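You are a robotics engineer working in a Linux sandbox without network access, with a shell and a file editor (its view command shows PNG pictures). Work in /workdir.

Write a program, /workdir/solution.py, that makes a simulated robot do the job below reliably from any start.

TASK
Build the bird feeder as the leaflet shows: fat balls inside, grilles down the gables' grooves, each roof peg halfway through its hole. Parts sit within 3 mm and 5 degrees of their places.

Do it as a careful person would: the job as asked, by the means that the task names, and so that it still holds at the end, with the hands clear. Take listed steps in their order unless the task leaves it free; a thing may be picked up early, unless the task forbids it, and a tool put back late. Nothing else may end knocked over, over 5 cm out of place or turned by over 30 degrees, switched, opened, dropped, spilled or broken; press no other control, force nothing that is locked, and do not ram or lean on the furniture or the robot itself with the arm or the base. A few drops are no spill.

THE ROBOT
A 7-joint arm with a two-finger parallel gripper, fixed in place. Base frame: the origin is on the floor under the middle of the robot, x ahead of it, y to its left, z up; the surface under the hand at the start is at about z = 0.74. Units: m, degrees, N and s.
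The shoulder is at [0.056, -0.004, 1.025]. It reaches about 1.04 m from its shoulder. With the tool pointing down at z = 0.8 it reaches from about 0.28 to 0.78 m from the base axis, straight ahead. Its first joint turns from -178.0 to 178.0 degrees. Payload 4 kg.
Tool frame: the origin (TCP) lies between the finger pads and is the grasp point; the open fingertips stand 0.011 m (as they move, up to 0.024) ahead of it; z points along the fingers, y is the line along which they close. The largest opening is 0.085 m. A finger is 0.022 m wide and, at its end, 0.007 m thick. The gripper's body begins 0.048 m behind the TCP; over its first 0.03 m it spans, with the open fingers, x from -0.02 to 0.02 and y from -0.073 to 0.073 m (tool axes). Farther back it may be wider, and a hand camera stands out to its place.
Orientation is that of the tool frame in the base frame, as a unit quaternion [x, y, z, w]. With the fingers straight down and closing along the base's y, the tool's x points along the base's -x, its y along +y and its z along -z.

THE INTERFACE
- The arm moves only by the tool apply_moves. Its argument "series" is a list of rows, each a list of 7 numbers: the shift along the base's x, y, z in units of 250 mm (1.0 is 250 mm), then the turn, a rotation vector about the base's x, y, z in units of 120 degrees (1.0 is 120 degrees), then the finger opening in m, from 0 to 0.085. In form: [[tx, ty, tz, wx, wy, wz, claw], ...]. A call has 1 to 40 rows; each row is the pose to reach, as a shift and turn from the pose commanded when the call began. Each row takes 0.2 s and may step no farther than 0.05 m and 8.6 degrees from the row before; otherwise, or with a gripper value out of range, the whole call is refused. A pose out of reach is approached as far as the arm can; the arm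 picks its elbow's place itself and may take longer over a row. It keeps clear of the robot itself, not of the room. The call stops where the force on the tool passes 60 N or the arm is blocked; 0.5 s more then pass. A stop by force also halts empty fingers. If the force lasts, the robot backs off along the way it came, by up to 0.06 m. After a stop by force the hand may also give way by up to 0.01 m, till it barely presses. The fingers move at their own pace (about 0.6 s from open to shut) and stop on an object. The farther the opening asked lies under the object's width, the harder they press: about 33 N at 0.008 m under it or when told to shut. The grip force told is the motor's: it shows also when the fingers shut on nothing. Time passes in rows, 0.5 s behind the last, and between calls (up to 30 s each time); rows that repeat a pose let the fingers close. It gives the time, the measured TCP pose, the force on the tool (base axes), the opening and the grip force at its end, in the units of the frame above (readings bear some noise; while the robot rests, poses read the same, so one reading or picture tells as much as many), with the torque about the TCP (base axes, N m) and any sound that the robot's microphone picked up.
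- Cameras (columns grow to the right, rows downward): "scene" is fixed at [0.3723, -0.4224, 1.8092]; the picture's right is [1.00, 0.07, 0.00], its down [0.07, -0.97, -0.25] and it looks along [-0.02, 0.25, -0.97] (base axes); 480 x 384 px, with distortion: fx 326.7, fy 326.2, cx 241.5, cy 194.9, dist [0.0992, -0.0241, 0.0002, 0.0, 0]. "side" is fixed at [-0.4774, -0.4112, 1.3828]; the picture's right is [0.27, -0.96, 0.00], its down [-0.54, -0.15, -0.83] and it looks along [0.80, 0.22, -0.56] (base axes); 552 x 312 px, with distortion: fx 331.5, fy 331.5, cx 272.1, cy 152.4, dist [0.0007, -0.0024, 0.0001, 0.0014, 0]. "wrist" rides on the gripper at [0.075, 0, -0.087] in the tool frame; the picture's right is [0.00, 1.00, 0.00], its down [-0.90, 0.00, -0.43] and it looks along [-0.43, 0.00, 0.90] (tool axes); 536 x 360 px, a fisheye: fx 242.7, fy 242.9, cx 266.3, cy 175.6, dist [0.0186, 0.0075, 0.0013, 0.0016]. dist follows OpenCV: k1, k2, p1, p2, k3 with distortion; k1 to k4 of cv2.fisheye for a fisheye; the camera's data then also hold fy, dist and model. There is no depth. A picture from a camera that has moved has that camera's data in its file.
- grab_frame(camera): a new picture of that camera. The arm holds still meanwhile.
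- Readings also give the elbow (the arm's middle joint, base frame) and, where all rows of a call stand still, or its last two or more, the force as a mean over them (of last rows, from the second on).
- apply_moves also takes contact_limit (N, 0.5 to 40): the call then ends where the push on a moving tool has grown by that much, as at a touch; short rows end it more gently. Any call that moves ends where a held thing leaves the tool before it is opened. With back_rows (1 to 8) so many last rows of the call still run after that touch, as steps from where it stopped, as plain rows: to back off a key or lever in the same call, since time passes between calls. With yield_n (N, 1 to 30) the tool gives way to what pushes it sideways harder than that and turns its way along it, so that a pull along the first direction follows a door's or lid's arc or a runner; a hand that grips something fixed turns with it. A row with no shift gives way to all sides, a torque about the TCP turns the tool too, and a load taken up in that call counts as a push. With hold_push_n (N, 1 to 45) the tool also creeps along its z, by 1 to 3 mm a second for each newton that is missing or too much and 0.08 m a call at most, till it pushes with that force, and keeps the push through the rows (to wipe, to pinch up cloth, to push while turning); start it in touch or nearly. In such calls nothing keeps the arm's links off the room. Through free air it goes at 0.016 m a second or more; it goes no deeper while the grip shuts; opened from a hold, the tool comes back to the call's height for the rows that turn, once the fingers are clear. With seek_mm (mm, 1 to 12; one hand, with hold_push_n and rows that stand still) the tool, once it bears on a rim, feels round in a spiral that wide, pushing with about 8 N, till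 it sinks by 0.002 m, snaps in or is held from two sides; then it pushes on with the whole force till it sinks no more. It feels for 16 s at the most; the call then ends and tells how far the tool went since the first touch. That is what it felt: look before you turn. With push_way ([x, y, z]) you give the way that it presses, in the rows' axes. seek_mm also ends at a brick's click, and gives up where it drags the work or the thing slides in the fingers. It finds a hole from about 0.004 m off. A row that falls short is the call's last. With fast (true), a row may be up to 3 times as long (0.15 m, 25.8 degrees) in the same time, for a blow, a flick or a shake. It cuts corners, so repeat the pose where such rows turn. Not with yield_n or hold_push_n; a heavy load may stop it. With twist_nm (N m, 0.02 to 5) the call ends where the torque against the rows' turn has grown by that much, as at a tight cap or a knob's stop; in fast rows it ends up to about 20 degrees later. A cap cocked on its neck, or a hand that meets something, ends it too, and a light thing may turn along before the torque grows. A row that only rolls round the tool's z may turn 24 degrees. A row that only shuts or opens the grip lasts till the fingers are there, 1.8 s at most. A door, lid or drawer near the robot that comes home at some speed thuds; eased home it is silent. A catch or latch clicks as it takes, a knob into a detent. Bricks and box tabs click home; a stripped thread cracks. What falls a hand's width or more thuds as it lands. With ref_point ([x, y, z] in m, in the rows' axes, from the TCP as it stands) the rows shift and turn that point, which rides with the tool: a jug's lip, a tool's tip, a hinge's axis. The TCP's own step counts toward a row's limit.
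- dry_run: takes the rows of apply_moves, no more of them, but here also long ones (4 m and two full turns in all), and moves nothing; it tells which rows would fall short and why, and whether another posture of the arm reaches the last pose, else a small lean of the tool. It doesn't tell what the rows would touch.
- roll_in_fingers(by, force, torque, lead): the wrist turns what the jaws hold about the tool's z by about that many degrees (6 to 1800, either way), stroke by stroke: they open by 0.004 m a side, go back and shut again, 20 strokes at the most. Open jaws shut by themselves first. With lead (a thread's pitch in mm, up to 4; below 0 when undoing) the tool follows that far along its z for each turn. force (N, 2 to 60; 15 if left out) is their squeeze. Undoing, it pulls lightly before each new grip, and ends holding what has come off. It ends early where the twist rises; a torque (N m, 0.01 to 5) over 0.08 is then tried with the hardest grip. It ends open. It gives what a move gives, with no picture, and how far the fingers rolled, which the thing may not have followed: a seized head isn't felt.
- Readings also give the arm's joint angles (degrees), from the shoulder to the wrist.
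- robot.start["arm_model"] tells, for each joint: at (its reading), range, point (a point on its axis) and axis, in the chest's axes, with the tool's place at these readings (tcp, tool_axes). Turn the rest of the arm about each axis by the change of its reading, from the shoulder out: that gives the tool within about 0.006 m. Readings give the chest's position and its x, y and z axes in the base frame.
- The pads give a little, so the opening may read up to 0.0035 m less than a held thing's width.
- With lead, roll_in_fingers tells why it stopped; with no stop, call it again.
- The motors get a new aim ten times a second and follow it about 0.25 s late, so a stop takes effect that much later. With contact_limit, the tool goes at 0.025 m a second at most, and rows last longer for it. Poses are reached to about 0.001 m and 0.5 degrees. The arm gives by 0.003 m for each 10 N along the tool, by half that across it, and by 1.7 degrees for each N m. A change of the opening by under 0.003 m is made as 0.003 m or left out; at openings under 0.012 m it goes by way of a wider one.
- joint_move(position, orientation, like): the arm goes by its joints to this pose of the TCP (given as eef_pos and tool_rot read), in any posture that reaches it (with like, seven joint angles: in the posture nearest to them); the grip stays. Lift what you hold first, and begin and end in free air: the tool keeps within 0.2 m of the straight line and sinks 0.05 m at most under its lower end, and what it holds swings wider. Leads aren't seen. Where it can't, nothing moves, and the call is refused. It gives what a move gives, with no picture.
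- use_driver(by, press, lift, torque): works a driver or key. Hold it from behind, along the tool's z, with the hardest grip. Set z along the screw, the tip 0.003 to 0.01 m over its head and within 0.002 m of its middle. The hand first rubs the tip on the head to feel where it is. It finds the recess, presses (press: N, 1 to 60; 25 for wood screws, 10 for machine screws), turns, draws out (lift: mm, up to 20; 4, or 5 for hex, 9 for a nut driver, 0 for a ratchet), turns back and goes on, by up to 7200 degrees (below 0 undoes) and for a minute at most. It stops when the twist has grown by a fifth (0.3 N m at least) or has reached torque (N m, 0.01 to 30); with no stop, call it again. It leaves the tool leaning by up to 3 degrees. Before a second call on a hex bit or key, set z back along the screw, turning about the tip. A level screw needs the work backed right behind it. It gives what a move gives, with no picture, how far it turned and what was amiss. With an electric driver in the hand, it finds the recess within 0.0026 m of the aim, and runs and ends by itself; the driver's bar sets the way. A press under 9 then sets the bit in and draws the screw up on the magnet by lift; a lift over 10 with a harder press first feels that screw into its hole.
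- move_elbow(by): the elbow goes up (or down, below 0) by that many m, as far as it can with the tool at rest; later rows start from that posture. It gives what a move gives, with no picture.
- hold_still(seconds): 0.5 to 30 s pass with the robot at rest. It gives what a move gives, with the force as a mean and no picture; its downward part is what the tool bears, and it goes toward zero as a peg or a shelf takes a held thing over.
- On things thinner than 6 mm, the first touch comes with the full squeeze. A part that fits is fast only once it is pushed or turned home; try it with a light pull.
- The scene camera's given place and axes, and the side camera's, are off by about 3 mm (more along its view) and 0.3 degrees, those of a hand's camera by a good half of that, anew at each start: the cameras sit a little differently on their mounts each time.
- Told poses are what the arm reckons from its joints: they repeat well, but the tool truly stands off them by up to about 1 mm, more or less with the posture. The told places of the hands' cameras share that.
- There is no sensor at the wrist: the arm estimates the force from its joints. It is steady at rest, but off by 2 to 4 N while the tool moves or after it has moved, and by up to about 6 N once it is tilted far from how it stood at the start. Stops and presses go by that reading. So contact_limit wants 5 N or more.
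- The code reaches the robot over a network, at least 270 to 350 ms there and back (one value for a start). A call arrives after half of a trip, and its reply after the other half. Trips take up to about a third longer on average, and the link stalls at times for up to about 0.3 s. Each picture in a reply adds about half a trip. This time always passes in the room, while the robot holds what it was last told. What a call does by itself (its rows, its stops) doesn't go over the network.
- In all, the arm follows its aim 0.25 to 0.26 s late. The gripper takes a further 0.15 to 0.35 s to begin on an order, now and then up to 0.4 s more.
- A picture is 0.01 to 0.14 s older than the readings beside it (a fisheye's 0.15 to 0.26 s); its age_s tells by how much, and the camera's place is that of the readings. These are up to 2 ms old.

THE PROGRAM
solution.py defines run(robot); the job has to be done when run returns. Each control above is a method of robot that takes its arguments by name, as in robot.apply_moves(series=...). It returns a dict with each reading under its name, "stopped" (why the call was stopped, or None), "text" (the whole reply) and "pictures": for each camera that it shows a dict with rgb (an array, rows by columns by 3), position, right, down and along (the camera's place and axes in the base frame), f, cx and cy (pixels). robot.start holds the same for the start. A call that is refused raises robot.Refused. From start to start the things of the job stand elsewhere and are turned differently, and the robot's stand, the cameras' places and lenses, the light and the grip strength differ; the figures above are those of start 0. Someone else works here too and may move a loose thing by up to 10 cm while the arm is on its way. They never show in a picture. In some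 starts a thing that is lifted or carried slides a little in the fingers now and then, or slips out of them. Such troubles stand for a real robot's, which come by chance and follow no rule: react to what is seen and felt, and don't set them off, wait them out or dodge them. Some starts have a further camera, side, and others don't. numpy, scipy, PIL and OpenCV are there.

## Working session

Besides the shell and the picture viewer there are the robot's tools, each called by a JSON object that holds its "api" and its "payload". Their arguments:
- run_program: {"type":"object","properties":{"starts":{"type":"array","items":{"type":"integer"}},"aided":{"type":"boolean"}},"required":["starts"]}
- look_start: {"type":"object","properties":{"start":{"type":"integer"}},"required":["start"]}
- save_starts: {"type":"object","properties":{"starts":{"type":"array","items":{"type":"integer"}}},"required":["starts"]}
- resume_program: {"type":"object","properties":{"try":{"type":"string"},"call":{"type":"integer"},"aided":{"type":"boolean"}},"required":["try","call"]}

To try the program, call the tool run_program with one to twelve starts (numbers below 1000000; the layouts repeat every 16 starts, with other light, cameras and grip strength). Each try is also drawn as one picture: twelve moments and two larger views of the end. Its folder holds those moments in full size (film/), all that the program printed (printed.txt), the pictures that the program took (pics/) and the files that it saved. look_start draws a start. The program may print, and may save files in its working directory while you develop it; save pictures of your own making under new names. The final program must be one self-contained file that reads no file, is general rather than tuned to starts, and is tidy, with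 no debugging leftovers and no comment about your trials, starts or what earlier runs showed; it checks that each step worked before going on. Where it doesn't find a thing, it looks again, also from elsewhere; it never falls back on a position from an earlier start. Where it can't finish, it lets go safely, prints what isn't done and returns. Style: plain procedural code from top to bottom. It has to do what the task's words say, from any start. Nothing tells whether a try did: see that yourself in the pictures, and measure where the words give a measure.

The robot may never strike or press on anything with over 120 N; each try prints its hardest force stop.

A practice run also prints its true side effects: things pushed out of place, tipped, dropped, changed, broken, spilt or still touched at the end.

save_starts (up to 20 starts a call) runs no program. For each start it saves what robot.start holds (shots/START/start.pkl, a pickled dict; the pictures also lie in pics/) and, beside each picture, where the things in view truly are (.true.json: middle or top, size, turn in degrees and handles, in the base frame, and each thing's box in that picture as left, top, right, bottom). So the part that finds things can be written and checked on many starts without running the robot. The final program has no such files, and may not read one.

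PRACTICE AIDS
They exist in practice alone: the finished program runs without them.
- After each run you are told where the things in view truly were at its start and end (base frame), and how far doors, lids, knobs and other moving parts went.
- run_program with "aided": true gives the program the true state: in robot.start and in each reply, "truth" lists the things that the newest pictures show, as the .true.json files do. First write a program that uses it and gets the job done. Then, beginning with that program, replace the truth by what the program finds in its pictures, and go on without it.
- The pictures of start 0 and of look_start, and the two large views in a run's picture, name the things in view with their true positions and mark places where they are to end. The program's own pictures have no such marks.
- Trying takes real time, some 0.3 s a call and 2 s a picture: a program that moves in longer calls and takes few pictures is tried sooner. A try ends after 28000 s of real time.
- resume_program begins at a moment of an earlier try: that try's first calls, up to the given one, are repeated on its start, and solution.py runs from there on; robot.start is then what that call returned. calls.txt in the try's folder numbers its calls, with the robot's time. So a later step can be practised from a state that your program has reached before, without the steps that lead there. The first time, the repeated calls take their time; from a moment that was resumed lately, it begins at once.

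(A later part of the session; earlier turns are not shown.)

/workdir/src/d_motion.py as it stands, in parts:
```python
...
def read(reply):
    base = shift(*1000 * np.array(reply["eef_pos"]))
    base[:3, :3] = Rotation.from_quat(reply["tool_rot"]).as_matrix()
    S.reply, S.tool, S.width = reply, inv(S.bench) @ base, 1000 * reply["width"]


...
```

```bash
cd /workdir && head -c 600 runs/025_start613/calls.txt; echo; python - <<'E'
import glob,collections,numpy as np
st=collections.defaultdict(list)
for d in sorted(glob.glob('runs/02[56]_*')):
    L=open(d+'/log.txt').read().split('\n');c=[]
    for l in L:
        if '=====' in l: break
        if ' candidate ' in l: c.append(l)
        elif '] found ' in l:
            name=l.split('found ')[1].split(' [')[0];p=np.array(l.split('[')[2].split()[:3],float)
            s=[float(m.split()[-2]) for m in c if np.linalg.norm(np.array(m.split('[')[2].split()[:3],float)-p)<0.1]
            st[name].append(max(s));c=[]
for k,v in st.items(): print(k,np.sort(v)[:8],np.median(v))
E
grep -h " joints \[" runs/02[2356]*/log.txt | wc -l; grep -c " joints \[" runs/02[2356]*/log.txt | grep -v ":0"
```

```text
1 3.1 s apply_moves
2 13.1 s joint_move
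3 13.4 s grab_frame
4 17.3 s apply_moves
5 17.7 s grab_frame
6 20.1 s apply_moves
7 20.5 s grab_frame
8 24.6 s apply_moves
9 24.9 s grab_frame
10 28.4 s apply_moves
11 28.7 s grab_frame
12 32.2 s apply_moves
13 32.5 s grab_frame
14 36.2 s apply_moves
15 36.5 s grab_frame
16 41.2 s apply_moves
17 41.5 s grab_frame
18 44.6 s apply_moves
19 45.0 s grab_frame
20 47.3 s apply_moves
21 47.7 s grab_frame
22 51.9 s apply_moves
23 52.3 s grab_frame
24 56.4 s apply_moves
25 56.8 s grab_frame
26 59.0 s apply_moves
27 59.4 s grab_frame
28 93.6 s apply_moves
29 94.0 
roof [0.7  0.7  0.7  0.71 0.72 0.72 0.73 0.73] 0.735
gable [0.48 0.51 0.53 0.53 0.54 0.55 0.56 0.57] 0.635
grille [0.52 0.53 0.55 0.56 0.56 0.57 0.57 0.57] 0.63
perch [0.47 0.49 0.5  0.52 0.62 0.63 0.64 0.64] 0.7
fat ball [0.53 0.54 0.59 0.65 0.65 0.65 0.66 0.66] 0.77
roof peg [0.59 0.59 0.63 0.64 0.64 0.64 0.65 0.65] 0.67
sunflower seed cup [0.55 0.6  0.61 0.62 0.63 0.64 0.64 0.64] 0.67
peanut cup [0.47 0.48 0.57 0.57 0.62 0.63 0.64 0.64] 0.665
50
runs/022_start323/log.txt:1
runs/022_start324/log.txt:1
runs/022_start329/log.txt:1
runs/022_start334/log.txt:1
runs/023_start403/log.txt:1
runs/023_start404/log.txt:1
runs/023_start405/log.txt:3
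runs/023_start409/log.txt:1
runs/023_start414/log.txt:1
runs/025_start611/log.txt:1
runs/025_start613/log.txt:3
runs/025_start616/log.txt:1
runs/025_start617/log.txt:1
runs/025_start618/log.txt:1
runs/026_start706/log.txt:22
runs/026_start708/log.txt:1
runs/026_start709/log.txt:5
runs/026_start713/log.txt:1
runs/026_start714/log.txt:1
runs/026_start718/log.txt:1
runs/026_start719/log.txt:1
```

```bash
cd /workdir; ls; wc -l src/*.py; cat src/a_geometry.py src/b_models.py
```

```text
build.py
cam.py
dev.py
drops.py
dsum.py
fall_new.py
final_err.py
fitdev.py
grille_set.pkl
grille_set2.pkl
lg.sh
m1.py
m2.py
m3.py
m4.py
m5.py
mkresume.py
moves.py
moves2.py
nogrip.py
pics
runs
shots
slides.py
solution.py
src
src_023
start0
sub.py
summ.py
t1.py
t10.py
t2.py
t3.py
t4.py
t5.py
t6.py
t7.py
t8.py
t9.py
t_bench.py
t_col.py
t_cups.py
t_fall.py
t_fall2.py
t_fall3.py
t_fit.py
t_fit2.py
t_g.py
t_g3.py
t_g4.py
t_g5.py
t_grille.py
t_grille2.py
t_gset.py
t_mesh.py
t_peg.py
t_rack.py
t_route.py
t_search.py
t_sup.py
t_survey.py
t_v1.py
t_zoom.py
tail_data.py
tail_dropdata.py
tail_droptest.py
tail_exp1.py
tail_exp2.py
tail_log.py
tail_resume.py
tr.py
v
vs.py
x1.py
x2.py
x3.py
x4.py
x5.py
xlib.py
  144 src/a_geometry.py
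  176 src/b_models.py
  432 src/c_sight.py
  169 src/d_motion.py
  180 src/e_find.py
  386 src/f_handle.py
  137 src/g_run.py
 1624 total
"""Builds the bird feeder in the leaflet's order, guided by the wrist camera.

Lengths are in mm, angles in degrees, poses are 4 x 4 matrices. Work is done in the bench frame:
its origin is the middle of the feeder floor's top, x runs along the floor and y toward the leaflet.
"""
from itertools import islice, product
from types import SimpleNamespace as Record

import cv2
import numpy as np
from numpy.linalg import inv, norm
from scipy.spatial import ConvexHull
from scipy.spatial.transform import Rotation

X, Y, Z = np.eye(3)
TABLE, BOARD = -36.0, -24.0
S = Record()


# ---------------------------------------------------------------- poses and solids

def shift(x=0.0, y=0.0, z=0.0):
    T = np.eye(4)
    T[:3, 3] = x, y, z
    return T


def turn(x=0.0, y=0.0, z=0.0):
    T = np.eye(4)
    T[:3, :3] = cv2.Rodrigues(np.radians([x, y, z]))[0]
    return T


def apply(T, points):
    return np.asarray(points, float) @ T[:3, :3].T + T[:3, 3]


def turn_between(A, B):
    return Rotation.from_matrix(B[:3, :3] @ A[:3, :3].T).as_rotvec(degrees=True)


def nudge(T, step):
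    """T shifted by step[:3] and turned about its own origin by the rotation vector step[3:]."""
    moved = turn(*step[3:]) @ T
    moved[:3, 3] = T[:3, 3] + step[:3]
    return moved


def difference(A, B):
    return np.r_[B[:3, 3] - A[:3, 3], turn_between(A, B)]


def bearing(vector):
    return np.degrees(np.arctan2(vector[1], vector[0]))


def wrap(angle):
    return (angle + 180) % 360 - 180


def box(x0, x1, y0, y1, z0, z1):
    return np.array(list(product((x0, x1), (y0, y1), (z0, z1))), float)


def ring(centre, radius, u=X, v=Y, count=24):
    a = np.arange(count)[:, None] * 2 * np.pi / count
    return np.array(centre, float) + radius * (np.cos(a) * u + np.sin(a) * v)


def sphere(radius, count):
    k = np.arange(count) + 0.5
    z, a = 1 - 2 * k / count, 2.39996 * k
    return radius * np.c_[np.sqrt(1 - z * z) * np.cos(a), np.sqrt(1 - z * z) * np.sin(a), z]


def planes_of(points):
    return np.unique(ConvexHull(points).equations.round(5), axis=0)


def depth_in(planes, points):
    return -(points @ planes[:, :3].T + planes[:, 3]).max(axis=1)


def line(a, b, side, other):
    """Samples along an edge: place, direction and the normals of the two faces that meet there."""
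    a, b = np.array(a, float), np.array(b, float)
    length = norm(b - a)
    count = int(max(1, round(0.8 * length ** 0.7)))
    share = (np.arange(count)[:, None] + 1) / (count + 1)
    return np.c_[a + share * (b - a), np.tile(np.r_[(b - a) / length, side, other], (count, 1))]


def mark(corners, normal):
    """The rim of a hole or pocket in a flat face."""
    return np.vstack([line(a, b, normal, normal) for a, b in zip(corners, np.roll(corners, 1, axis=0))])


def rectangle(x0, x1, y0, y1, z):
    return np.array([(x0, y0, z), (x1, y0, z), (x1, y1, z), (x0, y1, z)], float)


def shape(solids, marks=()):
    """A rigid thing made of convex solids, with the edges by which a camera sees it."""
    planes = [planes_of(points) for points in solids]
    edges = list(marks)
    for k, points in enumerate(solids):
        hull = ConvexHull(points)
        normals = hull.equations[:, :3]
        for face, corner in product(range(len(normals)), range(3)):
            other = hull.neighbors[face, corner]
            if other > face and normals[face] @ normals[other] < 0.9999:
                samples = line(*points[np.delete(hull.simplices[face], corner)], normals[face], normals[other])
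                for inside in planes[:k] + planes[k + 1:]:
                    samples = samples[depth_in(inside, samples[:, :3]) < -0.2]
                edges.append(samples)
    points = np.vstack(solids)
    return Record(solids=solids, planes=planes, edges=np.vstack(edges), points=points)


def placed(T, solids):
    return [apply(T, points) for points in solids]


DIRECTIONS = np.vstack([sphere(1, 120), np.eye(3), -np.eye(3)])


def obstacle_set(solids):
    ways = np.vstack([DIRECTIONS] + [planes_of(points)[:, :3] for points in solids if len(points) < 20])
    ways = -np.unique(ways.round(3), axis=0)
    points, starts = np.vstack(solids), np.cumsum([0] + [len(points) for points in solids[:-1]])
    return Record(points=points, starts=starts, ways=ways, near=np.minimum.reduceat(points @ ways.T, starts))


def clearance(T, solids, obstacles):
    """A lower bound of the distance between solids carried at T and a set of obstacles."""
    points, starts = apply(T, np.vstack(solids)), np.cumsum([0] + [len(points) for points in solids[:-1]])
    axes = T[:3, :3].T
    own = np.vstack([axes, np.cross(axes[:, None], np.eye(3)).reshape(9, 3)])
    own = own[norm(own, axis=1) > 0.05]
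    own = np.vstack([own, -own]) / np.tile(norm(own, axis=1), 2)[:, None]
    near = np.hstack([obstacles.near, np.minimum.reduceat(obstacles.points @ own.T, obstacles.starts)])
    far = np.maximum.reduceat(points @ np.vstack([obstacles.ways, own]).T, starts)
    return (near[:, None] - far).max(axis=2).min()


# ---------------------------------------------------------------- the kit and the gripper

def floor_shape():
    solids, marks = [box(-160, 160, -80, 80, -24, 0)], []
    for sx, sy in product((-1, 1), (-1, 1)):
        solids.append(box(86 * sx, 106.6 * sx, 55 * sy, 77 * sy, 0, 24))
    for x in (-88, 88):
        marks.append(mark(rectangle(x - 8.5, x + 8.5, -20.5, 20.5, 0), Z))
    for x, radius in ((-132, 21), (-52, 13), (0, 13), (52, 13), (132, 21)):
        marks.append(mark(ring((x, 0, 0), radius, count=16), Z))
    return shape(solids, marks)


def gable_shape():
    """Origin between the shoulders, grooves toward +x."""
    body = np.vstack([box(-7.9, 7.9, -44.7, 44.7, 0, 91.9), rectangle(-7.9, 7.9, -12, 12, 109.4)])
    crown = np.vstack([box(-7.9, 7.9, -11.7, 11.7, 109.4, 140), rectangle(-7.9, 7.9, -9.7, 9.7, 142)])
    marks = [mark(ring((8 * s, 0, 125), 5.4, Y, Z, 12), s * X) for s in (-1, 1)]
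    marks += [line((8, y, 0), (8, y, 96), X, X) for y in (-34, -28, 28, 34)]
    return shape([body, crown, box(-7.9, 7.9, -19.8, 19.8, -17, 0)], marks)


def grille_shape():
    frame = np.array([(-76, 2, -32), (76, 2, -32), (76, 2, 32), (-76, 2, 32)], float)
    marks = [mark(frame, Y), mark(frame * (1, -1, 1), -Y)]
    for x, side, face in product(np.arange(-4.5, 5) * 13.82, (-1.2, 1.2), (-Y, Y)):
        marks.append(line((x + side, 0, -32), (x + side, 0, 32), face, face)[1::3])
    return shape([box(-84, 84, -2, 2, -40, 40)], marks)


def rod_shape(length):
    return shape([np.vstack([ring((x, 0, 0), 5, Y, Z) for x in (-length / 2, length / 2)])])


def cup_shape():
    return shape([np.vstack([ring((0, 0, z), 20) for z in (-15, 15)])], [mark(ring((0, 0, 15), 17, count=16), Z)])


def roof_shape():
    """Origin in the middle of the ridge's top."""
    shell = np.vstack([rectangle(-112, 112, -21.4, 21.4, 0), box(-112, 112, -72, 72, -38, -30.3)])
    windows = [mark(rectangle(x - 9, x + 9, -13, 13, 0), Z) for x in (-88, 88)]
    return shape([shell, box(-34.5, 34.5, -8.5, 8.5, 0, 17.7)], windows)


def fingertip(opening):
    """How far the fingertips stand ahead of the TCP."""
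    return np.sqrt(57.15 ** 2 - (opening / 2 - 5.2) ** 2) - 32.7


def finger_solids(opening):
    half, tip = opening / 2, fingertip(opening)
    knuckle = 63 + 10 * opening / 85
    links = np.vstack([box(-18, 18, half + 3, half + 20, tip - 50, tip - 40),
                       box(-18, 18, 22, knuckle, -97, -55 + opening / 4)])
    finger = [box(-11, 11, half, half + 7, tip - 38, tip), box(-11, 11, half, half + 13.5, tip - 45, tip - 7), links]
    return finger + [points * (1, -1, 1) for points in finger]


PALM = [box(-19, 19, -42, 42, -107, -50), box(-52, -30, -17, 17, -126, -87),
        np.vstack([ring((0, 0, z), 39, count=12) for z in (-107, -240)]),
        np.vstack([ring((0, 0, z), radius, count=12) for z, radius in ((-240, 50), (-280, 64), (-340, 64), (-375, 35))])]
CAMERA = [np.array([(x, y, z) for x, z in ((77, -115), (99, -105), (88, -82), (64, -93)) for y in (-14, 14)], float),
          np.array([(x, y, z) for x, z in ((30, -115), (30, -131), (77, -115), (70, -100)) for y in (-14, 14)], float),
          box(35, 80, -46, 46, -174, -144)]


def hand_solids(opening):
    return finger_solids(opening) + PALM + CAMERA


def facing(heading, lean=0.0, roll=0.0):
    """Fingers down, the camera looking toward heading; lean swings the fingers that way, roll to the side."""
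    return turn(z=heading) @ turn(x=roll, y=-lean) @ turn(y=180)


def grasp(point, width, depth, lean, cost=0.0, heading=180, side=np.eye(4)):
    """A tool pose in a part's frame, with the fingertips so deep beyond a point."""
    tool = shift(*point) @ side @ facing(heading, lean) @ shift(z=depth - fingertip(width))
    return Record(tool=tool, width=width, cost=cost)


def corner_depth(depth, lean):
    """How deep the fingertips may go at a lean so that their lower corners go no deeper than a depth."""
    return (depth - 11 * abs(np.sin(np.radians(lean)))) / np.cos(np.radians(lean))


def tipped(tilts, sides=(0,), yaws=(0,)):
    return [turn(z=yaw) @ turn(y=tilt) @ turn(z=side) for yaw, tilt, side in product(yaws, tilts, sides)]


def kind_of(name, form, colour, **more):
    """What is known of a kind of part.

    Finding: rests, period and levels are how it may lie; slack is how far a first guess may be off; twins are poses
    that look nearly the same.
    Handling: spins are turns that leave it the same; entry is how far before its seat it first meets its neighbours;
    rack is what holds it on the board. To be taken anew it is moved by one of its grasps or regrasps, and set down
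    in_rack or on a free spot in one of its stands."""
    kind = Record(name=name, shape=form, colour=colour, hulls=form.solids, rests=[np.eye(4)], period=180,
                  levels=(TABLE, BOARD, 0), twins=[], filling=None, round_about="", spins=[np.eye(4), turn(z=180)],
                  reach=420, rack=[], squeeze=9, gape=16, tip=np.zeros(3), lead_in=None, short=0,
                  regrasps=[], in_rack=[np.eye(4)], stands=[np.eye(4)],
                  sides=((180, 15), (300, 5)), play=(1, 0.7, 1, 0.25, 1.2, 0.3), sliding=(4, 0.5, 4, 0.4, 6, 0.4))
    vars(kind).update(more)
    kind.hull_planes = [planes_of(points) for points in kind.hulls]
    return kind


def rod_kind(name, length, rail, depths, **more):
    hull = np.vstack([ring((x, 0, 0), 5.2, Y, Z, 8) for x in (-length / 2, length / 2)])
    rolls = product((0, 180), (0, -4, 4, -8, 8, -12, 12, -17, 17, -24, 24, -34, 34))
    return kind_of(name, rod_shape(length), "pale", hulls=[hull], round_about="x", levels=(TABLE, BOARD, -14, 0),
                   slack=(4, 2, 2, 0, 1, 3), spins=[turn(x=x) @ turn(z=z) for z, x in rolls],
                   rack=[box(x - 3, x + 3, -15, 15, -15, -2) for x in (-rail, rail)],
                   grasps=[grasp((0, 0, 0), 10, depth, lean, 8 * k) for k, depth in enumerate(depths)
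                           for lean in (0, -12, 12, -22, 22)],
                   regrasps=[grasp((x * length, 0, 0), 10, depths[-1], 0, 60 * abs(x)) for x in (-0.4, -0.2, 0.2, 0.4)],
                   **more)


def cup_kind(name, colour, filling):
    hull = np.vstack([ring((0, 0, z), 20.4, count=12) for z in (-15, 15)])
    return kind_of(name, cup_shape(), colour, hulls=[hull], filling=filling, round_about="z", period=1,
                   rests=tipped((0, 35, 90)), slack=(4, 4, 3, 15, 15, 0),
                   twins=[turn(x=180)] + [turn(*a * way) for a in (45, 95) for way in ring((0, 0, 0), 1, count=6)],
                   spins=[turn(z=z) for z in range(0, 360, 12)], entry=5, short=5, play=(0.1, 0.3, 0.1, 0.1, 0.1, 0.1),
                   grasps=[grasp((0, 0, z), 40, 10, lean, z) for z in (5, 9) for lean in (0, -25, -38, -52, -60, 25, 40, 56)],
                   regrasps=[grasp((0, 0, 0), 40, 8, lean, 10) for lean in (-135, -112, -90, 90, 112, 135)],
                   stands=[np.eye(4)] + tipped((90,), yaws=(270, 225, 315)))


FLOOR = kind_of("floor", floor_shape(), "orange", levels=(BOARD,), slack=(6, 6, 1, 0.1, 0.1, 2))
GABLE = kind_of("gable", gable_shape(), "green", levels=(BOARD,), slack=(6, 8, 2, 1, 1, 6), spins=[np.eye(4)],
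                stands=tipped((90,), (0, 180), (0, 180, 270)),
                rack=[box(-30, 30, -36, 36, -18, 0)], entry=17, tip=-17 * Z, sides=((180, 15), (360, 0)),
                grasps=[grasp((0, 0, 128), 24, 13, lean, 0, heading) for heading in (0, 180)
                        for lean in (0, -15, 15, 24, 32, 40)]
                + [grasp((0, 0, 121), 24, corner_depth(6.5, 90 - abs(lean)), lean, 20, heading) for heading in (0, 180)
                   for lean in (-90, -75, -58, -46, -34, 34, 46, 58, 75, 90)]
                + [grasp((0, 28 * side, 82), 16, 12, -side * way * lean, 25, 90 * way)
                   for side, way, lean in product((-1, 1), (-1, 1), (20, 34, 46, 58))])
BALL = kind_of("fat ball", shape([sphere(24.7, 150)]), "pale", hulls=[sphere(25.6, 40)], round_about="xyz",
               period=1, levels=(TABLE, BOARD, -19, 0), slack=(3, 3, 3, 0, 0, 0), reach=560, squeeze=5, entry=38,
               play=(0.2, 0.5, 0.2, 0, 0, 0), sliding=(4, 0.5, 4, 0, 0, 0),
               spins=[turn(z=z) @ turn(x=x, y=y)
                      for z, x, y in product(range(0, 360, 15), (0, -12, 12, -24, 24), (0, -12, 12, -24, 24, -36, 36))],
               grasps=[grasp((0, 0, 0), 49, 10, 0)])
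PERCH = rod_kind("perch", 200, 70, (7, 3.5), entry=12,
                 lead_in=Record(corner=(100, 0, -5), tilt=3, margin=2.0, push=0.9, depth=7, wiggle=0))
PEG = rod_kind("roof peg", 56, 18, (4.5, 3.2), entry=15, short=21, tip=28 * X, sides=((200, 15), (290, 5)),
               play=(0.7, 0.5, 0.15, 0.1, 0.2, 0.3), sliding=(3, 0.5, 0.15, 0.1, 0.2, 0.3))
SEED_CUP = cup_kind("sunflower seed cup", "red", "dark")
NUT_CUP = cup_kind("peanut cup", "yellow", "nutty")
GRILLE = kind_of("grille", grille_shape(), "grey", levels=(BOARD,), slack=(14, 4, 1, 1, 1, 2), entry=110, tip=-40 * Z,
                 twins=[shift(13.82 * k) for k in (-4, -3, -2, -1, 1, 2, 3, 4)]
                 + [shift(z=13) @ turn(y=y) for y in (-10, 10)],
                 spins=[np.eye(4), turn(x=180), turn(y=180), turn(z=180)],
                 rack=[box(x - 13, x + 13, -11, 11, -40, -14) for x in (-80, 80)],
                 in_rack=[np.eye(4), shift(0, 16.8, -13.7) @ turn(x=64)], stands=[],
                 sides=((180, 15), (270, 25)), play=(0, 0.7, 0, 0.25, 0, 0.3), sliding=None,
                 lead_in=Record(corner=(-84, 0, -40), tilt=8, margin=7.5, push=1.5, depth=20, wiggle=1.6),
                 grasps=[grasp((28, 0, 36), 4, 22, lean) for lean in (0, 10)],
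                 regrasps=[grasp((x, 0, 36), 4, 10, lean, 10) for x in (-25, 0, 25) for lean in (0, -25, 25)]
                 + [grasp((x, 0, 0), 80, corner_depth(2.5, lean), lean, 20 + abs(x) + abs(lean), side=turn(x=90))
                    for x in (-20, 0, 20) for lean in (0, -18, 18, -32, 32)])
ROOF = kind_of("roof", roof_shape(), "red", levels=(BOARD,), slack=(8, 8, 2, 2, 2, 5), entry=33,
               grasps=[grasp((0, 0, 9), 17, 7 - abs(lean) / 5, lean) for lean in (0, -12, 12)])

LEAFLET = [(GABLE, shift(-88)), (GABLE, shift(88) @ turn(z=180)),
           (BALL, shift(0, 0, 21)), (BALL, shift(-52, 0, 21)), (BALL, shift(52, 0, 21)),
           (PERCH, shift(0, 66, 17)), (PERCH, shift(0, -66, 17)),
           (SEED_CUP, shift(-132, 0, 5)), (NUT_CUP, shift(132, 0, 5)),
           (GRILLE, shift(0, 31, 40)), (GRILLE, shift(0, -31, 40)),
           (ROOF, shift(0, 0, 118)), (PEG, shift(-88, 0, 125)), (PEG, shift(88, 0, 125) @ turn(z=180))]
```

```bash
cd /workdir; cat src/c_sight.py
```

```text
# ---------------------------------------------------------------- pictures

MOUNT = shift(75, 0, -87.35) @ turn(y=-25.5) @ turn(z=90)


def make_view(picture, opening):
    base = shift(*1000 * np.array(picture["position"]))
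    base[:3, :3] = Rotation.from_matrix(np.c_[picture["right"], picture["down"], picture["along"]]).as_matrix()
    rgb = cv2.GaussianBlur(picture["rgb"].astype(np.float32), (0, 0), 0.7)
    return Record(base=base, lens=picture, rgb=rgb, opening=opening, on_wrist=picture["model"] == "fisheye", maps={})


def camera_of(view):
    return inv(S.bench) @ view.base @ (S.mount_error if view.on_wrist else np.eye(4))


def tool_of(view):
    return inv(S.bench) @ view.base @ inv(MOUNT)


def project(view, points):
    """Pixels of points, and which of them lie in the picture."""
    x, y, z = np.moveaxis(apply(inv(camera_of(view)), points), -1, 0)
    lens, k = view.lens, view.lens["dist"]
    radius = np.hypot(x, y) + 1e-9
    angle = np.minimum(np.arctan2(radius, z), 1.4)
    if view.on_wrist:
        scale = angle * np.polyval([k[3], k[2], k[1], k[0], 1], angle ** 2) / radius
    else:
        scale = np.tan(angle) * np.polyval([k[4], k[1], k[0], 1], np.tan(angle) ** 2) / radius
    pixels = np.stack([lens["f"] * x * scale + lens["cx"], lens["fy"] * y * scale + lens["cy"]], axis=-1)
    height, width = view.rgb.shape[:2]
    inside = ((pixels > 3) & (pixels < (width - 4, height - 4))).all(axis=-1)
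    return pixels, inside & (angle < (1.03 if view.on_wrist else 0.8))


def sample(image, pixels):
    pixels = pixels.astype(np.float32)
    return cv2.remap(image, pixels[..., 0], pixels[..., 1], cv2.INTER_LINEAR)


def moved_planes(T, planes):
    return [p @ inv(T) for p in planes]


def hand_planes(view):
    if not view.on_wrist:
        return []
    if "hand" not in view.maps:
        view.maps["hand"] = [planes_of(points) for points in finger_solids(view.opening) + PALM[:1]]
    return moved_planes(tool_of(view), view.maps["hand"])


def hidden(points, eye, blockers, grow):
    """Which points a convex blocker, grown by so many mm, hides from the eye."""
    if not blockers or not len(points):
        return np.zeros(len(points), bool)
    planes, starts = np.vstack(blockers), np.cumsum([0] + [len(p) for p in blockers[:-1]])
    rate = (points - eye) @ planes[:, :3].T + 1e-9
    crossing = (grow - planes[:, :3] @ eye - planes[:, 3]) / rate
    enter = np.maximum.reduceat(np.where(rate < 0, crossing, 0), starts, axis=1)
    leave = np.minimum.reduceat(np.where(rate > 0, crossing, 1), starts, axis=1)
    return (np.maximum(enter, 0) < np.minimum(leave, 1)).any(axis=1)


def ramp(value, low, high):
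    return np.clip((value - low) / (high - low), 0, 1)


def colour_map(view, colour):
    """How well each pixel fits a colour, from 0 to 1, with the board's grey as white."""
    if colour not in view.maps:
        red, green, blue = np.log(cv2.GaussianBlur(view.rgb, (0, 0), 0.6) / S.white + 0.03).transpose(2, 0, 1)
        warm, sallow = red - green, 2 * green - red - blue
        view.maps[colour] = {
            "green": lambda: ramp(warm - 0.1 * ramp(green, -1.0, -1.6), -0.08, -0.22),
            "red": lambda: ramp(sallow, -0.25, -0.55),
            "yellow": lambda: ramp(sallow, 0.22, 0.55) * ramp(warm, -0.08, 0.0),
            "nutty": lambda: ramp(warm, 0.25, 0.38) * ramp(abs(sallow), 0.4, 0.22),
            "dark": lambda: ramp(green, -0.5, -0.9) * ramp(abs(sallow), 0.6, 0.35),
            "orange": lambda: ramp(warm, 0.2, 0.32) * ramp(abs(sallow), 0.35, 0.22),
            "pale": lambda: (ramp(sallow, 0.03, 0.09) * ramp(sallow, 0.45, 0.3) * ramp(warm, 0.02, 0.08)
                             * ramp(warm, 0.38, 0.28) * ramp(green, -1.6, -1.1)),
            "grey": lambda: ramp(np.hypot(warm, green - blue), 0.35, 0.15),
            "mesh": lambda: cv2.GaussianBlur(ramp(abs(green - cv2.GaussianBlur(green, (0, 0), 2.5)), 0.01, 0.06)
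                                             * cv2.erode(colour_map(view, "grey"), np.ones((5, 5))), (0, 0), 1.5),
        }[colour]().astype(np.float32)
    return view.maps[colour]


def visible_edges(kind, T, view, others):
    """Edge samples that a view shows of a part at T, in the part's frame, and which are on its outline."""
    eye = camera_of(view)[:3, 3]
    own_eye, edges = apply(inv(T), eye), kind.shape.edges
    sight = (own_eye - edges[:, :3]) / norm(own_eye - edges[:, :3], axis=1)[:, None]
    one, two = (sight * edges[:, 6:9]).sum(axis=1), (sight * edges[:, 9:12]).sum(axis=1)
    bend = (edges[:, 6:9] * edges[:, 9:12]).sum(axis=1)
    outline = one * two < 0
    crease = (np.minimum(one, two) > 0.08) & ((bend < 0.87) | (bend > 0.99999))
    keep = (outline | crease) & (abs((sight * edges[:, 3:6]).sum(axis=1)) < 0.995)
    edges, outline = edges[keep], outline[keep]
    points = apply(T, edges[:, :3])
    keep = project(view, points)[1] & ~hidden(edges[:, :3], own_eye, kind.shape.planes, -0.3)
    keep &= ~hidden(points, eye, hand_planes(view), 0.8) & ~hidden(points, eye, others, -0.5)
    return edges[keep], outline[keep]


def match_edges(kind, T, view, edges, outline, width):
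    """For each sample: its place, its pixels per mm across the edge, the offset seen and the trust in it."""
    points, R = apply(T, edges[:, :3]), T[:3, :3]
    pixels = project(view, points)[0]
    slopes = np.stack([project(view, points + 0.1 * axis)[0] - pixels for axis in np.eye(3)], axis=2) / 0.1
    along = np.einsum("nij,nj->ni", slopes, edges[:, 3:6] @ R.T)
    along /= norm(along, axis=1)[:, None] + 1e-9
    across = np.c_[along[:, 1], -along[:, 0]]
    gain = np.einsum("nij,ni->nj", slopes, across)
    outward = np.where((gain * ((edges[:, 6:9] + edges[:, 9:12]) @ R.T)).sum(axis=1) < 0, -1, 1)[:, None]
    across, gain = across * outward, gain * outward
    steps = np.arange(-2 * width - 3, 2 * width + 3.1, 0.5)
    strip = pixels[:, None] + steps[None, :, None] * across[:, None]
    profile = sum(sample(view.rgb, strip + k * along[:, None]) for k in (-1.5, 0, 1.5)) / 3
    tint = sample(colour_map(view, kind.colour), strip)
    deeper = sample(colour_map(view, kind.colour), strip[:, :-8] - 2 * across[:, None])
    contrast = norm(profile[:, 2:] - profile[:, :-2], axis=2)[:, 2:-2] / S.white.mean()
    before, here, after = contrast[:, :-2], contrast[:, 1:-1], contrast[:, 2:]
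    peak = (here > before) & (here >= after)
    offset = steps[4:-4] + peak * 0.25 * (before - after) / np.minimum(before - 2 * here + after, -1e-9)
    inner, outer = np.maximum(tint[:, :-8], deeper), tint[:, 8:]
    fitting = np.where(outline[:, None] & (kind.colour != "grey"), inner * (1 - 0.6 * outer), np.maximum(inner, outer))
    trust = peak * here ** 2 / (here ** 2 + 0.04 ** 2) * (0.1 + 0.9 * fitting) * np.exp(-(offset / width) ** 2 / 4)
    best = (trust * np.sqrt(here) * np.exp(-(offset / width) ** 2 / 4)).argmax(axis=1)
    index = np.arange(len(best))
    return points, gain, offset[index, best], trust[index, best]


def fit(kind, T, views, spread, frame=None, others=(), widths=(5, 3.5, 2.5, 1.7, 1.2, 0.9, 0.9)):
    """Moves a part's pose until its edges lie on those in the views.

    spread is how far it may be off along and about the axes of frame. Gives the pose and the share of edges seen."""
    frame = shift(*T[:3, 3]) if frame is None else frame
    total, support, shown = np.zeros(6), 0.0, []
    for step, width in enumerate(widths):
        if step % 3 == 0:
            shown = [(view, *visible_edges(kind, T, view, list(others))) for view in views]
        matches = [match_edges(kind, T, *entry, width) for entry in shown if len(entry[1])]
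        if sum(len(m[0]) for m in matches) < 6:
            return T, 0.0
        points, gain, offset, trust = (np.concatenate(column) for column in zip(*matches))
        gain = gain @ frame[:3, :3]
        rows = np.c_[gain, np.radians(np.cross(apply(inv(frame), points), gain))]
        weight = trust * min(1.0, 100 / len(trust)) / max(1.0, width / 2) ** 2
        stiffness = 1 / np.square(spread)
        change = np.linalg.solve((rows.T * weight) @ rows + np.diag(stiffness),
                                 (rows.T * weight) @ offset - stiffness * total)
        total += change
        T = frame @ shift(*change[:3]) @ turn(*change[3:]) @ inv(frame) @ T
        support = trust.sum() / (len(trust) + 5)
    return T, support


def calibrate(kind, T, views):
    """Fits the floor's pose and the wrist camera's true seat together; each view may be a little off by itself."""
    total, stiffness = np.zeros(12), 1 / np.square([9, 9, 9, 0.1, 0.1, 3, 1.5, 1.5, 2, 0.2, 0.2, 0.2])
    scatter = np.diag(1 / np.square([0.3, 0.3, 0.3, 0.06, 0.06, 0.06]))
    for width in (4, 3, 2, 1.5, 1, 1, 0.8, 0.8):
        normal, pull = np.diag(stiffness), -stiffness * total
        for view in views:
            edges, outline = visible_edges(kind, T, view, [])
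            if len(edges) < 30:
                continue
            points, gain, offset, trust = match_edges(kind, T, view, edges, outline, width)
            camera = camera_of(view)
            turned = gain @ camera[:3, :3]
            rows = np.c_[gain, np.radians(np.cross(points - T[:3, 3], gain)),
                         -turned, -np.radians(np.cross(apply(inv(camera), points), turned))]
            square, side = (rows.T * trust) @ rows, (rows.T * trust) @ offset
            slack = square[:, 6:] @ inv(square[6:, 6:] + scatter)
            normal, pull = normal + square - slack @ square[6:], pull + side - slack @ side[6:]
        change = np.linalg.solve(normal, pull)
        total += change
        T = nudge(T, change[:6])
        S.mount_error = S.mount_error @ shift(*change[6:9]) @ turn(*change[9:])
    return T


def without(view, image, solids):
    """A copy of an image with the solids' pixels set to 0."""
    image = image.copy()
    for points in solids:
        pixels, inside = project(view, (points[:, None] + points[::1 + len(points) // 16]).reshape(-1, 3) / 2)
        if inside.any():
            cv2.fillConvexPoly(image, cv2.convexHull(pixels.round().astype(np.int32)), 0)
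    return image


def clear_of_hand(view):
    """1 where a picture shows the room, 0 where it shows the gripper."""
    if "clear" not in view.maps:
        hand = placed(tool_of(view), finger_solids(view.opening) + PALM[:1]) if view.on_wrist else []
        view.maps["clear"] = without(view, np.ones(view.rgb.shape[:2], np.float32), hand)
    return view.maps["clear"]


def from_above(views, images, xs, ys, z):
    """The mean of the views' images over a level grid, and how many views see each cell."""
    gx, gy = np.meshgrid(xs, ys)
    total, count = 0.0, 0.0
    for view, image in zip(views, images):
        pixels, inside = project(view, np.dstack([gx, gy, np.full(gx.shape, z)]))
        weight = inside * sample(clear_of_hand(view), pixels)
        total, count = total + weight * sample(image, pixels), count + weight
    return (total / (count + 1e-6)).astype(np.float32), count


def floor_guesses(views):
    """Likely poses of the wooden floor on its grey board, seen in the base frame, the best first."""
    xs, ys = np.arange(-300, 1100, 5.0), np.arange(-900, 900, 5.0)
    u, v = np.meshgrid(np.arange(-300, 301, 5), np.arange(-300, 301, 5))
    tones = [np.log((view.rgb[..., 1] + 8) / (view.rgb[..., 2] + 8)) for view in views]
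    tone, count = from_above(views, [np.clip(t - np.median(t), -0.4, 0.4) for t in tones], xs, ys, -8)
    guesses = []
    for yaw in range(0, 180, 3):
        x, y = apply(turn(z=-yaw), np.c_[u.ravel(), v.ravel(), np.zeros(u.size)]).T[:2].reshape(2, *u.shape)
        wood = (abs(x) < 156) & (abs(y) < 76)
        rim = (abs(x) < 200) & (abs(y) < 120) & ((abs(x) > 168) | (abs(y) > 88))
        score = cv2.filter2D(tone, -1, (wood / wood.sum() - rim / rim.sum()).astype(np.float32)) * (count > 0.5)
        row, column = np.unravel_index(score.argmax(), score.shape)
        away = bearing((xs[column], ys[row])) - 90
        guesses.append((score.max(), shift(xs[column], ys[row]) @ turn(z=away + wrap(2 * (yaw - away)) / 2)))
    return [T for _, T in sorted(guesses, key=lambda guess: -guess[0])]


def board_white(view, floor):
    """The board's colour, read along the floor's near side."""
    points = [(x, y, BOARD) for x in range(-190, 150, 6) for y in range(-125, -94, 6)]
    pixels, inside = project(view, apply(floor, points))
    inside &= sample(clear_of_hand(view), pixels[None])[0] > 0.5
    return np.median(sample(view.rgb, pixels[None])[0][inside], axis=0) if inside.sum() > 40 else None


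def probes(kind, R):
    """Points just inside and just beside the outline that a part turned by R shows from above, with their weights."""
    corners = apply(R, kind.shape.points)
    low, high = corners.min(axis=0), corners.max(axis=0)
    points = np.random.default_rng(0).uniform(low - (12, 12, 0), high + (12, 12, 0), (30000, 3))
    depth = np.max([depth_in(planes, points) for planes in moved_planes(R, kind.shape.planes)], axis=0)
    outline = ConvexHull(corners[:, :2]).equations
    beyond = (points[:, :2] @ outline[:, :2].T + outline[:, 2]).max(axis=1)
    inside = points[(depth > 1) & (beyond > -12)][:60]
    beside = points[(beyond > 4) & (depth > -12) & (points[:, 2] > low[2] + min(0.5 * (high[2] - low[2]), 70) - 20)][:60]
    weights = np.r_[np.full(len(inside), 1 / len(inside)), np.full(len(beside), -0.8 / len(beside))]
    return np.vstack([inside, beside]), weights


def likely_places(kind, views, known, fallen):
    """Resting poses at which the views show the part's colour inside it and not around it, the best first."""
    cell, pad = 4, 44
    xs, ys = np.arange(-440.0, kind.reach, cell), np.arange(-290.0, 270 if fallen else 150, cell)
    levels = sorted({TABLE, BOARD, 0, *kind.levels}) if fallen else kind.levels
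    colour = "mesh" if kind.colour == "grey" else kind.colour
    images = [without(view, colour_map(view, colour), known) for view in views]
    layers, poses = {}, []
    best, choice = np.zeros((len(ys), len(xs)), np.float32), np.zeros((len(ys), len(xs)), int)
    for rest in kind.rests:
        points, weights = probes(kind, rest)
        lowest, reach = apply(rest, kind.shape.points)[:, 2].min(), norm(points[:, :2], axis=1).max()
        yaws = np.arange(0, kind.period, max(3, 360 / reach)) if rest[2, 2] == 1 else np.arange(0, 360, max(6, 360 / reach))
        for yaw, level in product(yaws, levels):
            poses.append(shift(z=level - lowest) @ turn(z=yaw) @ rest)
            score = np.zeros_like(best)
            cells = np.round(apply(poses[-1] @ inv(rest), points) / cell).astype(int)
            for (i, j, k), weight in zip(cells, weights.astype(np.float32)):
                if k not in layers:
                    mean, count = from_above(views, images, xs, ys, k * cell)
                    layers[k] = np.pad(mean * count / (count + 0.5), pad + 2)
                score += weight * layers[k][pad + 2 + j:, pad + 2 + i:][:len(ys), :len(xs)]
            score[np.outer(abs(ys) < 80, abs(xs) < 160) & (level < 0)] = 0
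            choice[score > best] = len(poses) - 1
            best = np.maximum(best, score)
    places = []
    while len(places) < 7 and best.max() > 0.08:
        row, column = np.unravel_index(best.argmax(), best.shape)
        places.append((best.max(), shift(xs[column], ys[row]) @ poses[choice[row, column]]))
        cv2.circle(best, (int(column), int(row)), 6, 0, -1)
    return places


GRILLE_LINES = np.array([(x, 0, z, *Z) for x in np.arange(-4.5, 5) * 13.82 for z in (-18, 0, 18)]
                        + [(x, 0, z, *Z * (1 if abs(x) < 84 else -1)) for x in (-96, -80, 80, 96) for z in (-27, -9, 9, 27)]
                        + [(x, 0, z, *X * 1.5) for x in np.linspace(-72, 72, 8) for z in (-36, 36)])


def skin_of(kind, count=120):
    """Points spread evenly over a part's surface, each with its normal."""
    hulls = [ConvexHull(points) for points in kind.shape.solids]
    corners = np.vstack([hull.points[hull.simplices] for hull in hulls])
    normals = np.vstack([hull.equations[:, :3] for hull in hulls])
    areas = norm(np.cross(corners[:, 1] - corners[:, 0], corners[:, 2] - corners[:, 0]), axis=1).cumsum()
    faces = np.searchsorted(areas, (np.arange(count) + 0.5) / count * areas[-1])
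    points = np.einsum("nk,nki->ni", np.random.default_rng(0).dirichlet((1, 1, 1), count), corners[faces])
    outside = np.max([depth_in(planes, points + normals[faces]) for planes in kind.shape.planes], axis=0) < 0
    return np.c_[points, normals[faces]][outside]


def line_field(view):
    """For each pixel, how the lines near it run, as a vector at twice their angle."""
    tone = cv2.GaussianBlur(np.log(view.rgb + 12), (0, 0), 0.5)
    gx, gy = cv2.Sobel(tone, -1, 1, 0) / 8, cv2.Sobel(tone, -1, 0, 1) / 8
    field = np.dstack([(gy * gy - gx * gx).sum(axis=2), -2 * (gx * gy).sum(axis=2)])
    return cv2.GaussianBlur(field / ((gx * gx + gy * gy).sum(axis=2)[..., None] + 0.05 ** 2), (0, 0), 3.5)


def agreement(kind, skin, poses, views, images):
    """For many poses at once: how well a part's outline covers its colour, or a grille's bars lie along lines."""
    R, total = poses[:, :3, :3].transpose(0, 2, 1), 0.0
    points, ways = skin[:, :3] @ R + poses[:, None, :3, 3], skin[:, 3:] @ R
    for view, image in zip(views, images):
        sight, (pixels, inside) = camera_of(view)[:3, 3] - points, project(view, points)
        distance, seen = norm(sight, axis=2), sample(image, pixels)
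        if kind is GRILLE:
            u, v = np.moveaxis(project(view, points + ways)[0] - pixels, 2, 0)
            seen = (seen[..., 0] * (u * u - v * v) + seen[..., 1] * 2 * u * v) / (u * u + v * v + 1e-9)
            weight = ramp(abs((sight * R[:, None, 1]).sum(axis=2)) / distance, 0, 0.5) * skin[:, 3:].sum(axis=1)
        else:
            weight = np.maximum(0, (sight * ways).sum(axis=2)) / distance * (300 / np.maximum(distance, 230)) ** 2
        total = total + (weight * inside * seen).mean(axis=1)
    return total / len(views)


def fallen_places(kind, views, known, near):
    """Poses in any attitude round a place that agree with the views, the best first: the fittest of many are bred."""
    random, count = np.random.default_rng(S.searches), 30000
    skin, corners = GRILLE_LINES if kind is GRILLE else skin_of(kind), kind.shape.points[::1 + len(kind.shape.points) // 30]
    images = [line_field(view) if kind is GRILLE else colour_map(view, kind.colour) - 0.4 for view in views]
    images = [(without(view, image, known).T * clear_of_hand(view).T).T.copy() for view, image in zip(views, images)]
    turns = (Rotation.from_rotvec(np.outer(random.uniform(0, 2 * np.pi, count), Z))
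             * Rotation.create_group("O")[random.integers(24, size=count)]
             * Rotation.from_rotvec(random.normal(size=(count, 3)) * random.uniform(0, 0.5, (count, 1))))
    feet = np.c_[near[:2] + 65 * random.normal(size=(count, 2)), random.uniform(-30, 5, count)]
    for step in np.geomspace(1, 0.09, 17):
        poses = np.tile(np.eye(4), (len(feet), 1, 1))
        poses[:, :3, :3] = turns.as_matrix()
        poses[:, :3, 3] = feet - poses[:, :3, :3] @ corners.mean(axis=0) * (1, 1, 0)
        poses[:, 2, 3] = feet[:, 2].clip(TABLE, 60) - (corners @ poses[:, 2, :3].T).min(axis=0)
        scores = agreement(kind, skin, poses, views, images)
        best = np.argsort(-scores)[:200] if step == 1 else np.arange(0, len(scores), 16) + scores.reshape(-1, 16).argmax(axis=1)
        parents = np.repeat(best, 16)
        changes = step * random.normal(size=(len(parents), 6)) * (random.uniform(size=(len(parents), 6)) < 0.6)
        changes[::16] = 0
        turns, feet = turns[parents] * Rotation.from_rotvec(0.35 * changes[:, 3:]), feet[parents] + 16 * changes[:, :3]
    places = []
    for k in best[np.argsort(-scores[best])]:
        points = apply(poses[k], corners)
        if scores[k] > 0 and all(norm(points[:, None] - apply(T, corners), axis=2).min(axis=1).max() > 20 for _, T in places):
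            places.append((scores[k], poses[k]))
    return places[:7]


def clutter(views, points):
    """How far all views show outlines at some points, from 0 to 1: a sign that an unknown thing stands there."""
    seen = []
    for view in views:
        if "busy" not in view.maps:
            tone = cv2.GaussianBlur(np.log(view.rgb + 10), (0, 0), 1.0)
            slope = norm(np.dstack([cv2.Sobel(tone, -1, 1, 0), cv2.Sobel(tone, -1, 0, 1)]), axis=2) / 8
            view.maps["busy"] = cv2.GaussianBlur(cv2.dilate(ramp(slope, 0.06, 0.16), np.ones((9, 9))), (0, 0), 4)
        seen.append(sample(view.maps["busy"], project(view, points)[0][None])[0])
    return np.min(seen, axis=0).mean()


def cup_agreement(kind, T, views, others):
    """How well the views show a cup's colour on its wall and bottom, and its seeds in its mouth."""
    disc = np.vstack([ring((0, 0, 0), r, count=r) for r in (5, 11)])
    wall = np.vstack([ring((0, 0, z), 20, count=14) for z in (-9, 0, 9)])
    points = apply(T, np.vstack([disc + 12 * Z, disc - 15 * Z, wall]))
    normals = np.vstack([0 * disc + Z, 0 * disc - Z, wall * (0.05, 0.05, 0)]) @ T[:3, :3].T
    mouth, total, weight = np.arange(len(points)) < len(disc), 0.0, 0.1
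    for view in views:
        eye, (pixels, inside) = camera_of(view)[:3, 3], project(view, points)
        square = ramp(((eye - points) * normals).sum(axis=1) / norm(eye - points, axis=1), 0.25, 1)
        square *= inside & ~hidden(points, eye, hand_planes(view) + list(others), 0)
        seen = [sample(colour_map(view, colour), pixels[None])[0] for colour in (kind.filling, kind.colour)]
        total, weight = total + square @ np.where(mouth, *seen), weight + square.sum()
    return total / weight


def rail_agreement(T, views, others):
    """How clearly the views show a grille's top rail to end at both its ends and not before: its bars look like posts."""
    xs, scores = np.arange(-86, 87, 2), []
    for view in views:
        eye = camera_of(view)[:3, 3]
        side = apply(inv(T), eye)[1] / norm(eye - T[:3, 3])
        points = apply(T, xs[:, None] * X + ((0, 2 * np.sign(side), 36) if abs(side) > 0.25 else (0, 0, 40)))
        pixels, shown = project(view, points)
        shown &= ~hidden(points, eye, hand_planes(view) + list(others), 0)
        colours = np.log(sample(view.rgb, pixels[None])[0] + 10)
        jump = norm(colours[2:] - colours[:-2], axis=1) * shown[2:] * shown[:-2]
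        jump = jump / (jump + 0.1)
        scores.append(jump[0] + jump[-1] - jump[2:9].max() - jump[-9:-2].max())
    return ramp(np.mean(scores), -1, 0.4)


def grooves_forward(T, views, others):
    """A gable's pose, turned so that +x is the face on which the views show grooves."""
    evidence = 0.0
    for (sign, pose), view in product(((1, T), (-1, T @ turn(z=180))), views):
        edges, outline = visible_edges(GABLE, pose, view, others)
        sight = (inv(pose) @ camera_of(view))[:3, 3] - edges[:, :3]
        grooves = (edges[:, 6] + edges[:, 9] > 1.99) & (edges[:, 2] < 100) & (sight[:, 0] > 0.28 * norm(sight, axis=1))
        if grooves.any():
            evidence += sign * (match_edges(GABLE, pose, view, edges[grooves], outline[grooves], 1.2)[3] - 0.38).sum()
    note('grooves', np.round(evidence, 2))
    return T if evidence > -2 else T @ turn(z=180)


def best_fit(kind, T, views, others, slack, frame=None, tries=8, twins=()):
    """The best of many fits begun around T. slack is how far it may be off, in the axes of frame or its own."""
    random, best = np.random.default_rng(1), (T, -1.0)
    for round_ in range(2):
        centre = best[0]
        own = centre if frame is None else frame
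        steps = [np.zeros(6)] + list(random.normal(size=(tries - 1, 6)) * slack / (1 + round_))
        starts = [own @ shift(*step[:3]) @ turn(*step[3:]) @ inv(own) @ centre for step in steps]
        for start in starts + [centre @ twin for twin in twins]:
            pose, support = fit(kind, start, views, np.add(slack, 0.02), start if frame is None else frame, others)
            support *= cup_agreement(kind, pose, views, others) if kind.filling else 1
            support *= rail_agreement(pose, views, others) if kind is GRILLE else 1
            if support > best[1]:
                best = pose, support
    return best
```

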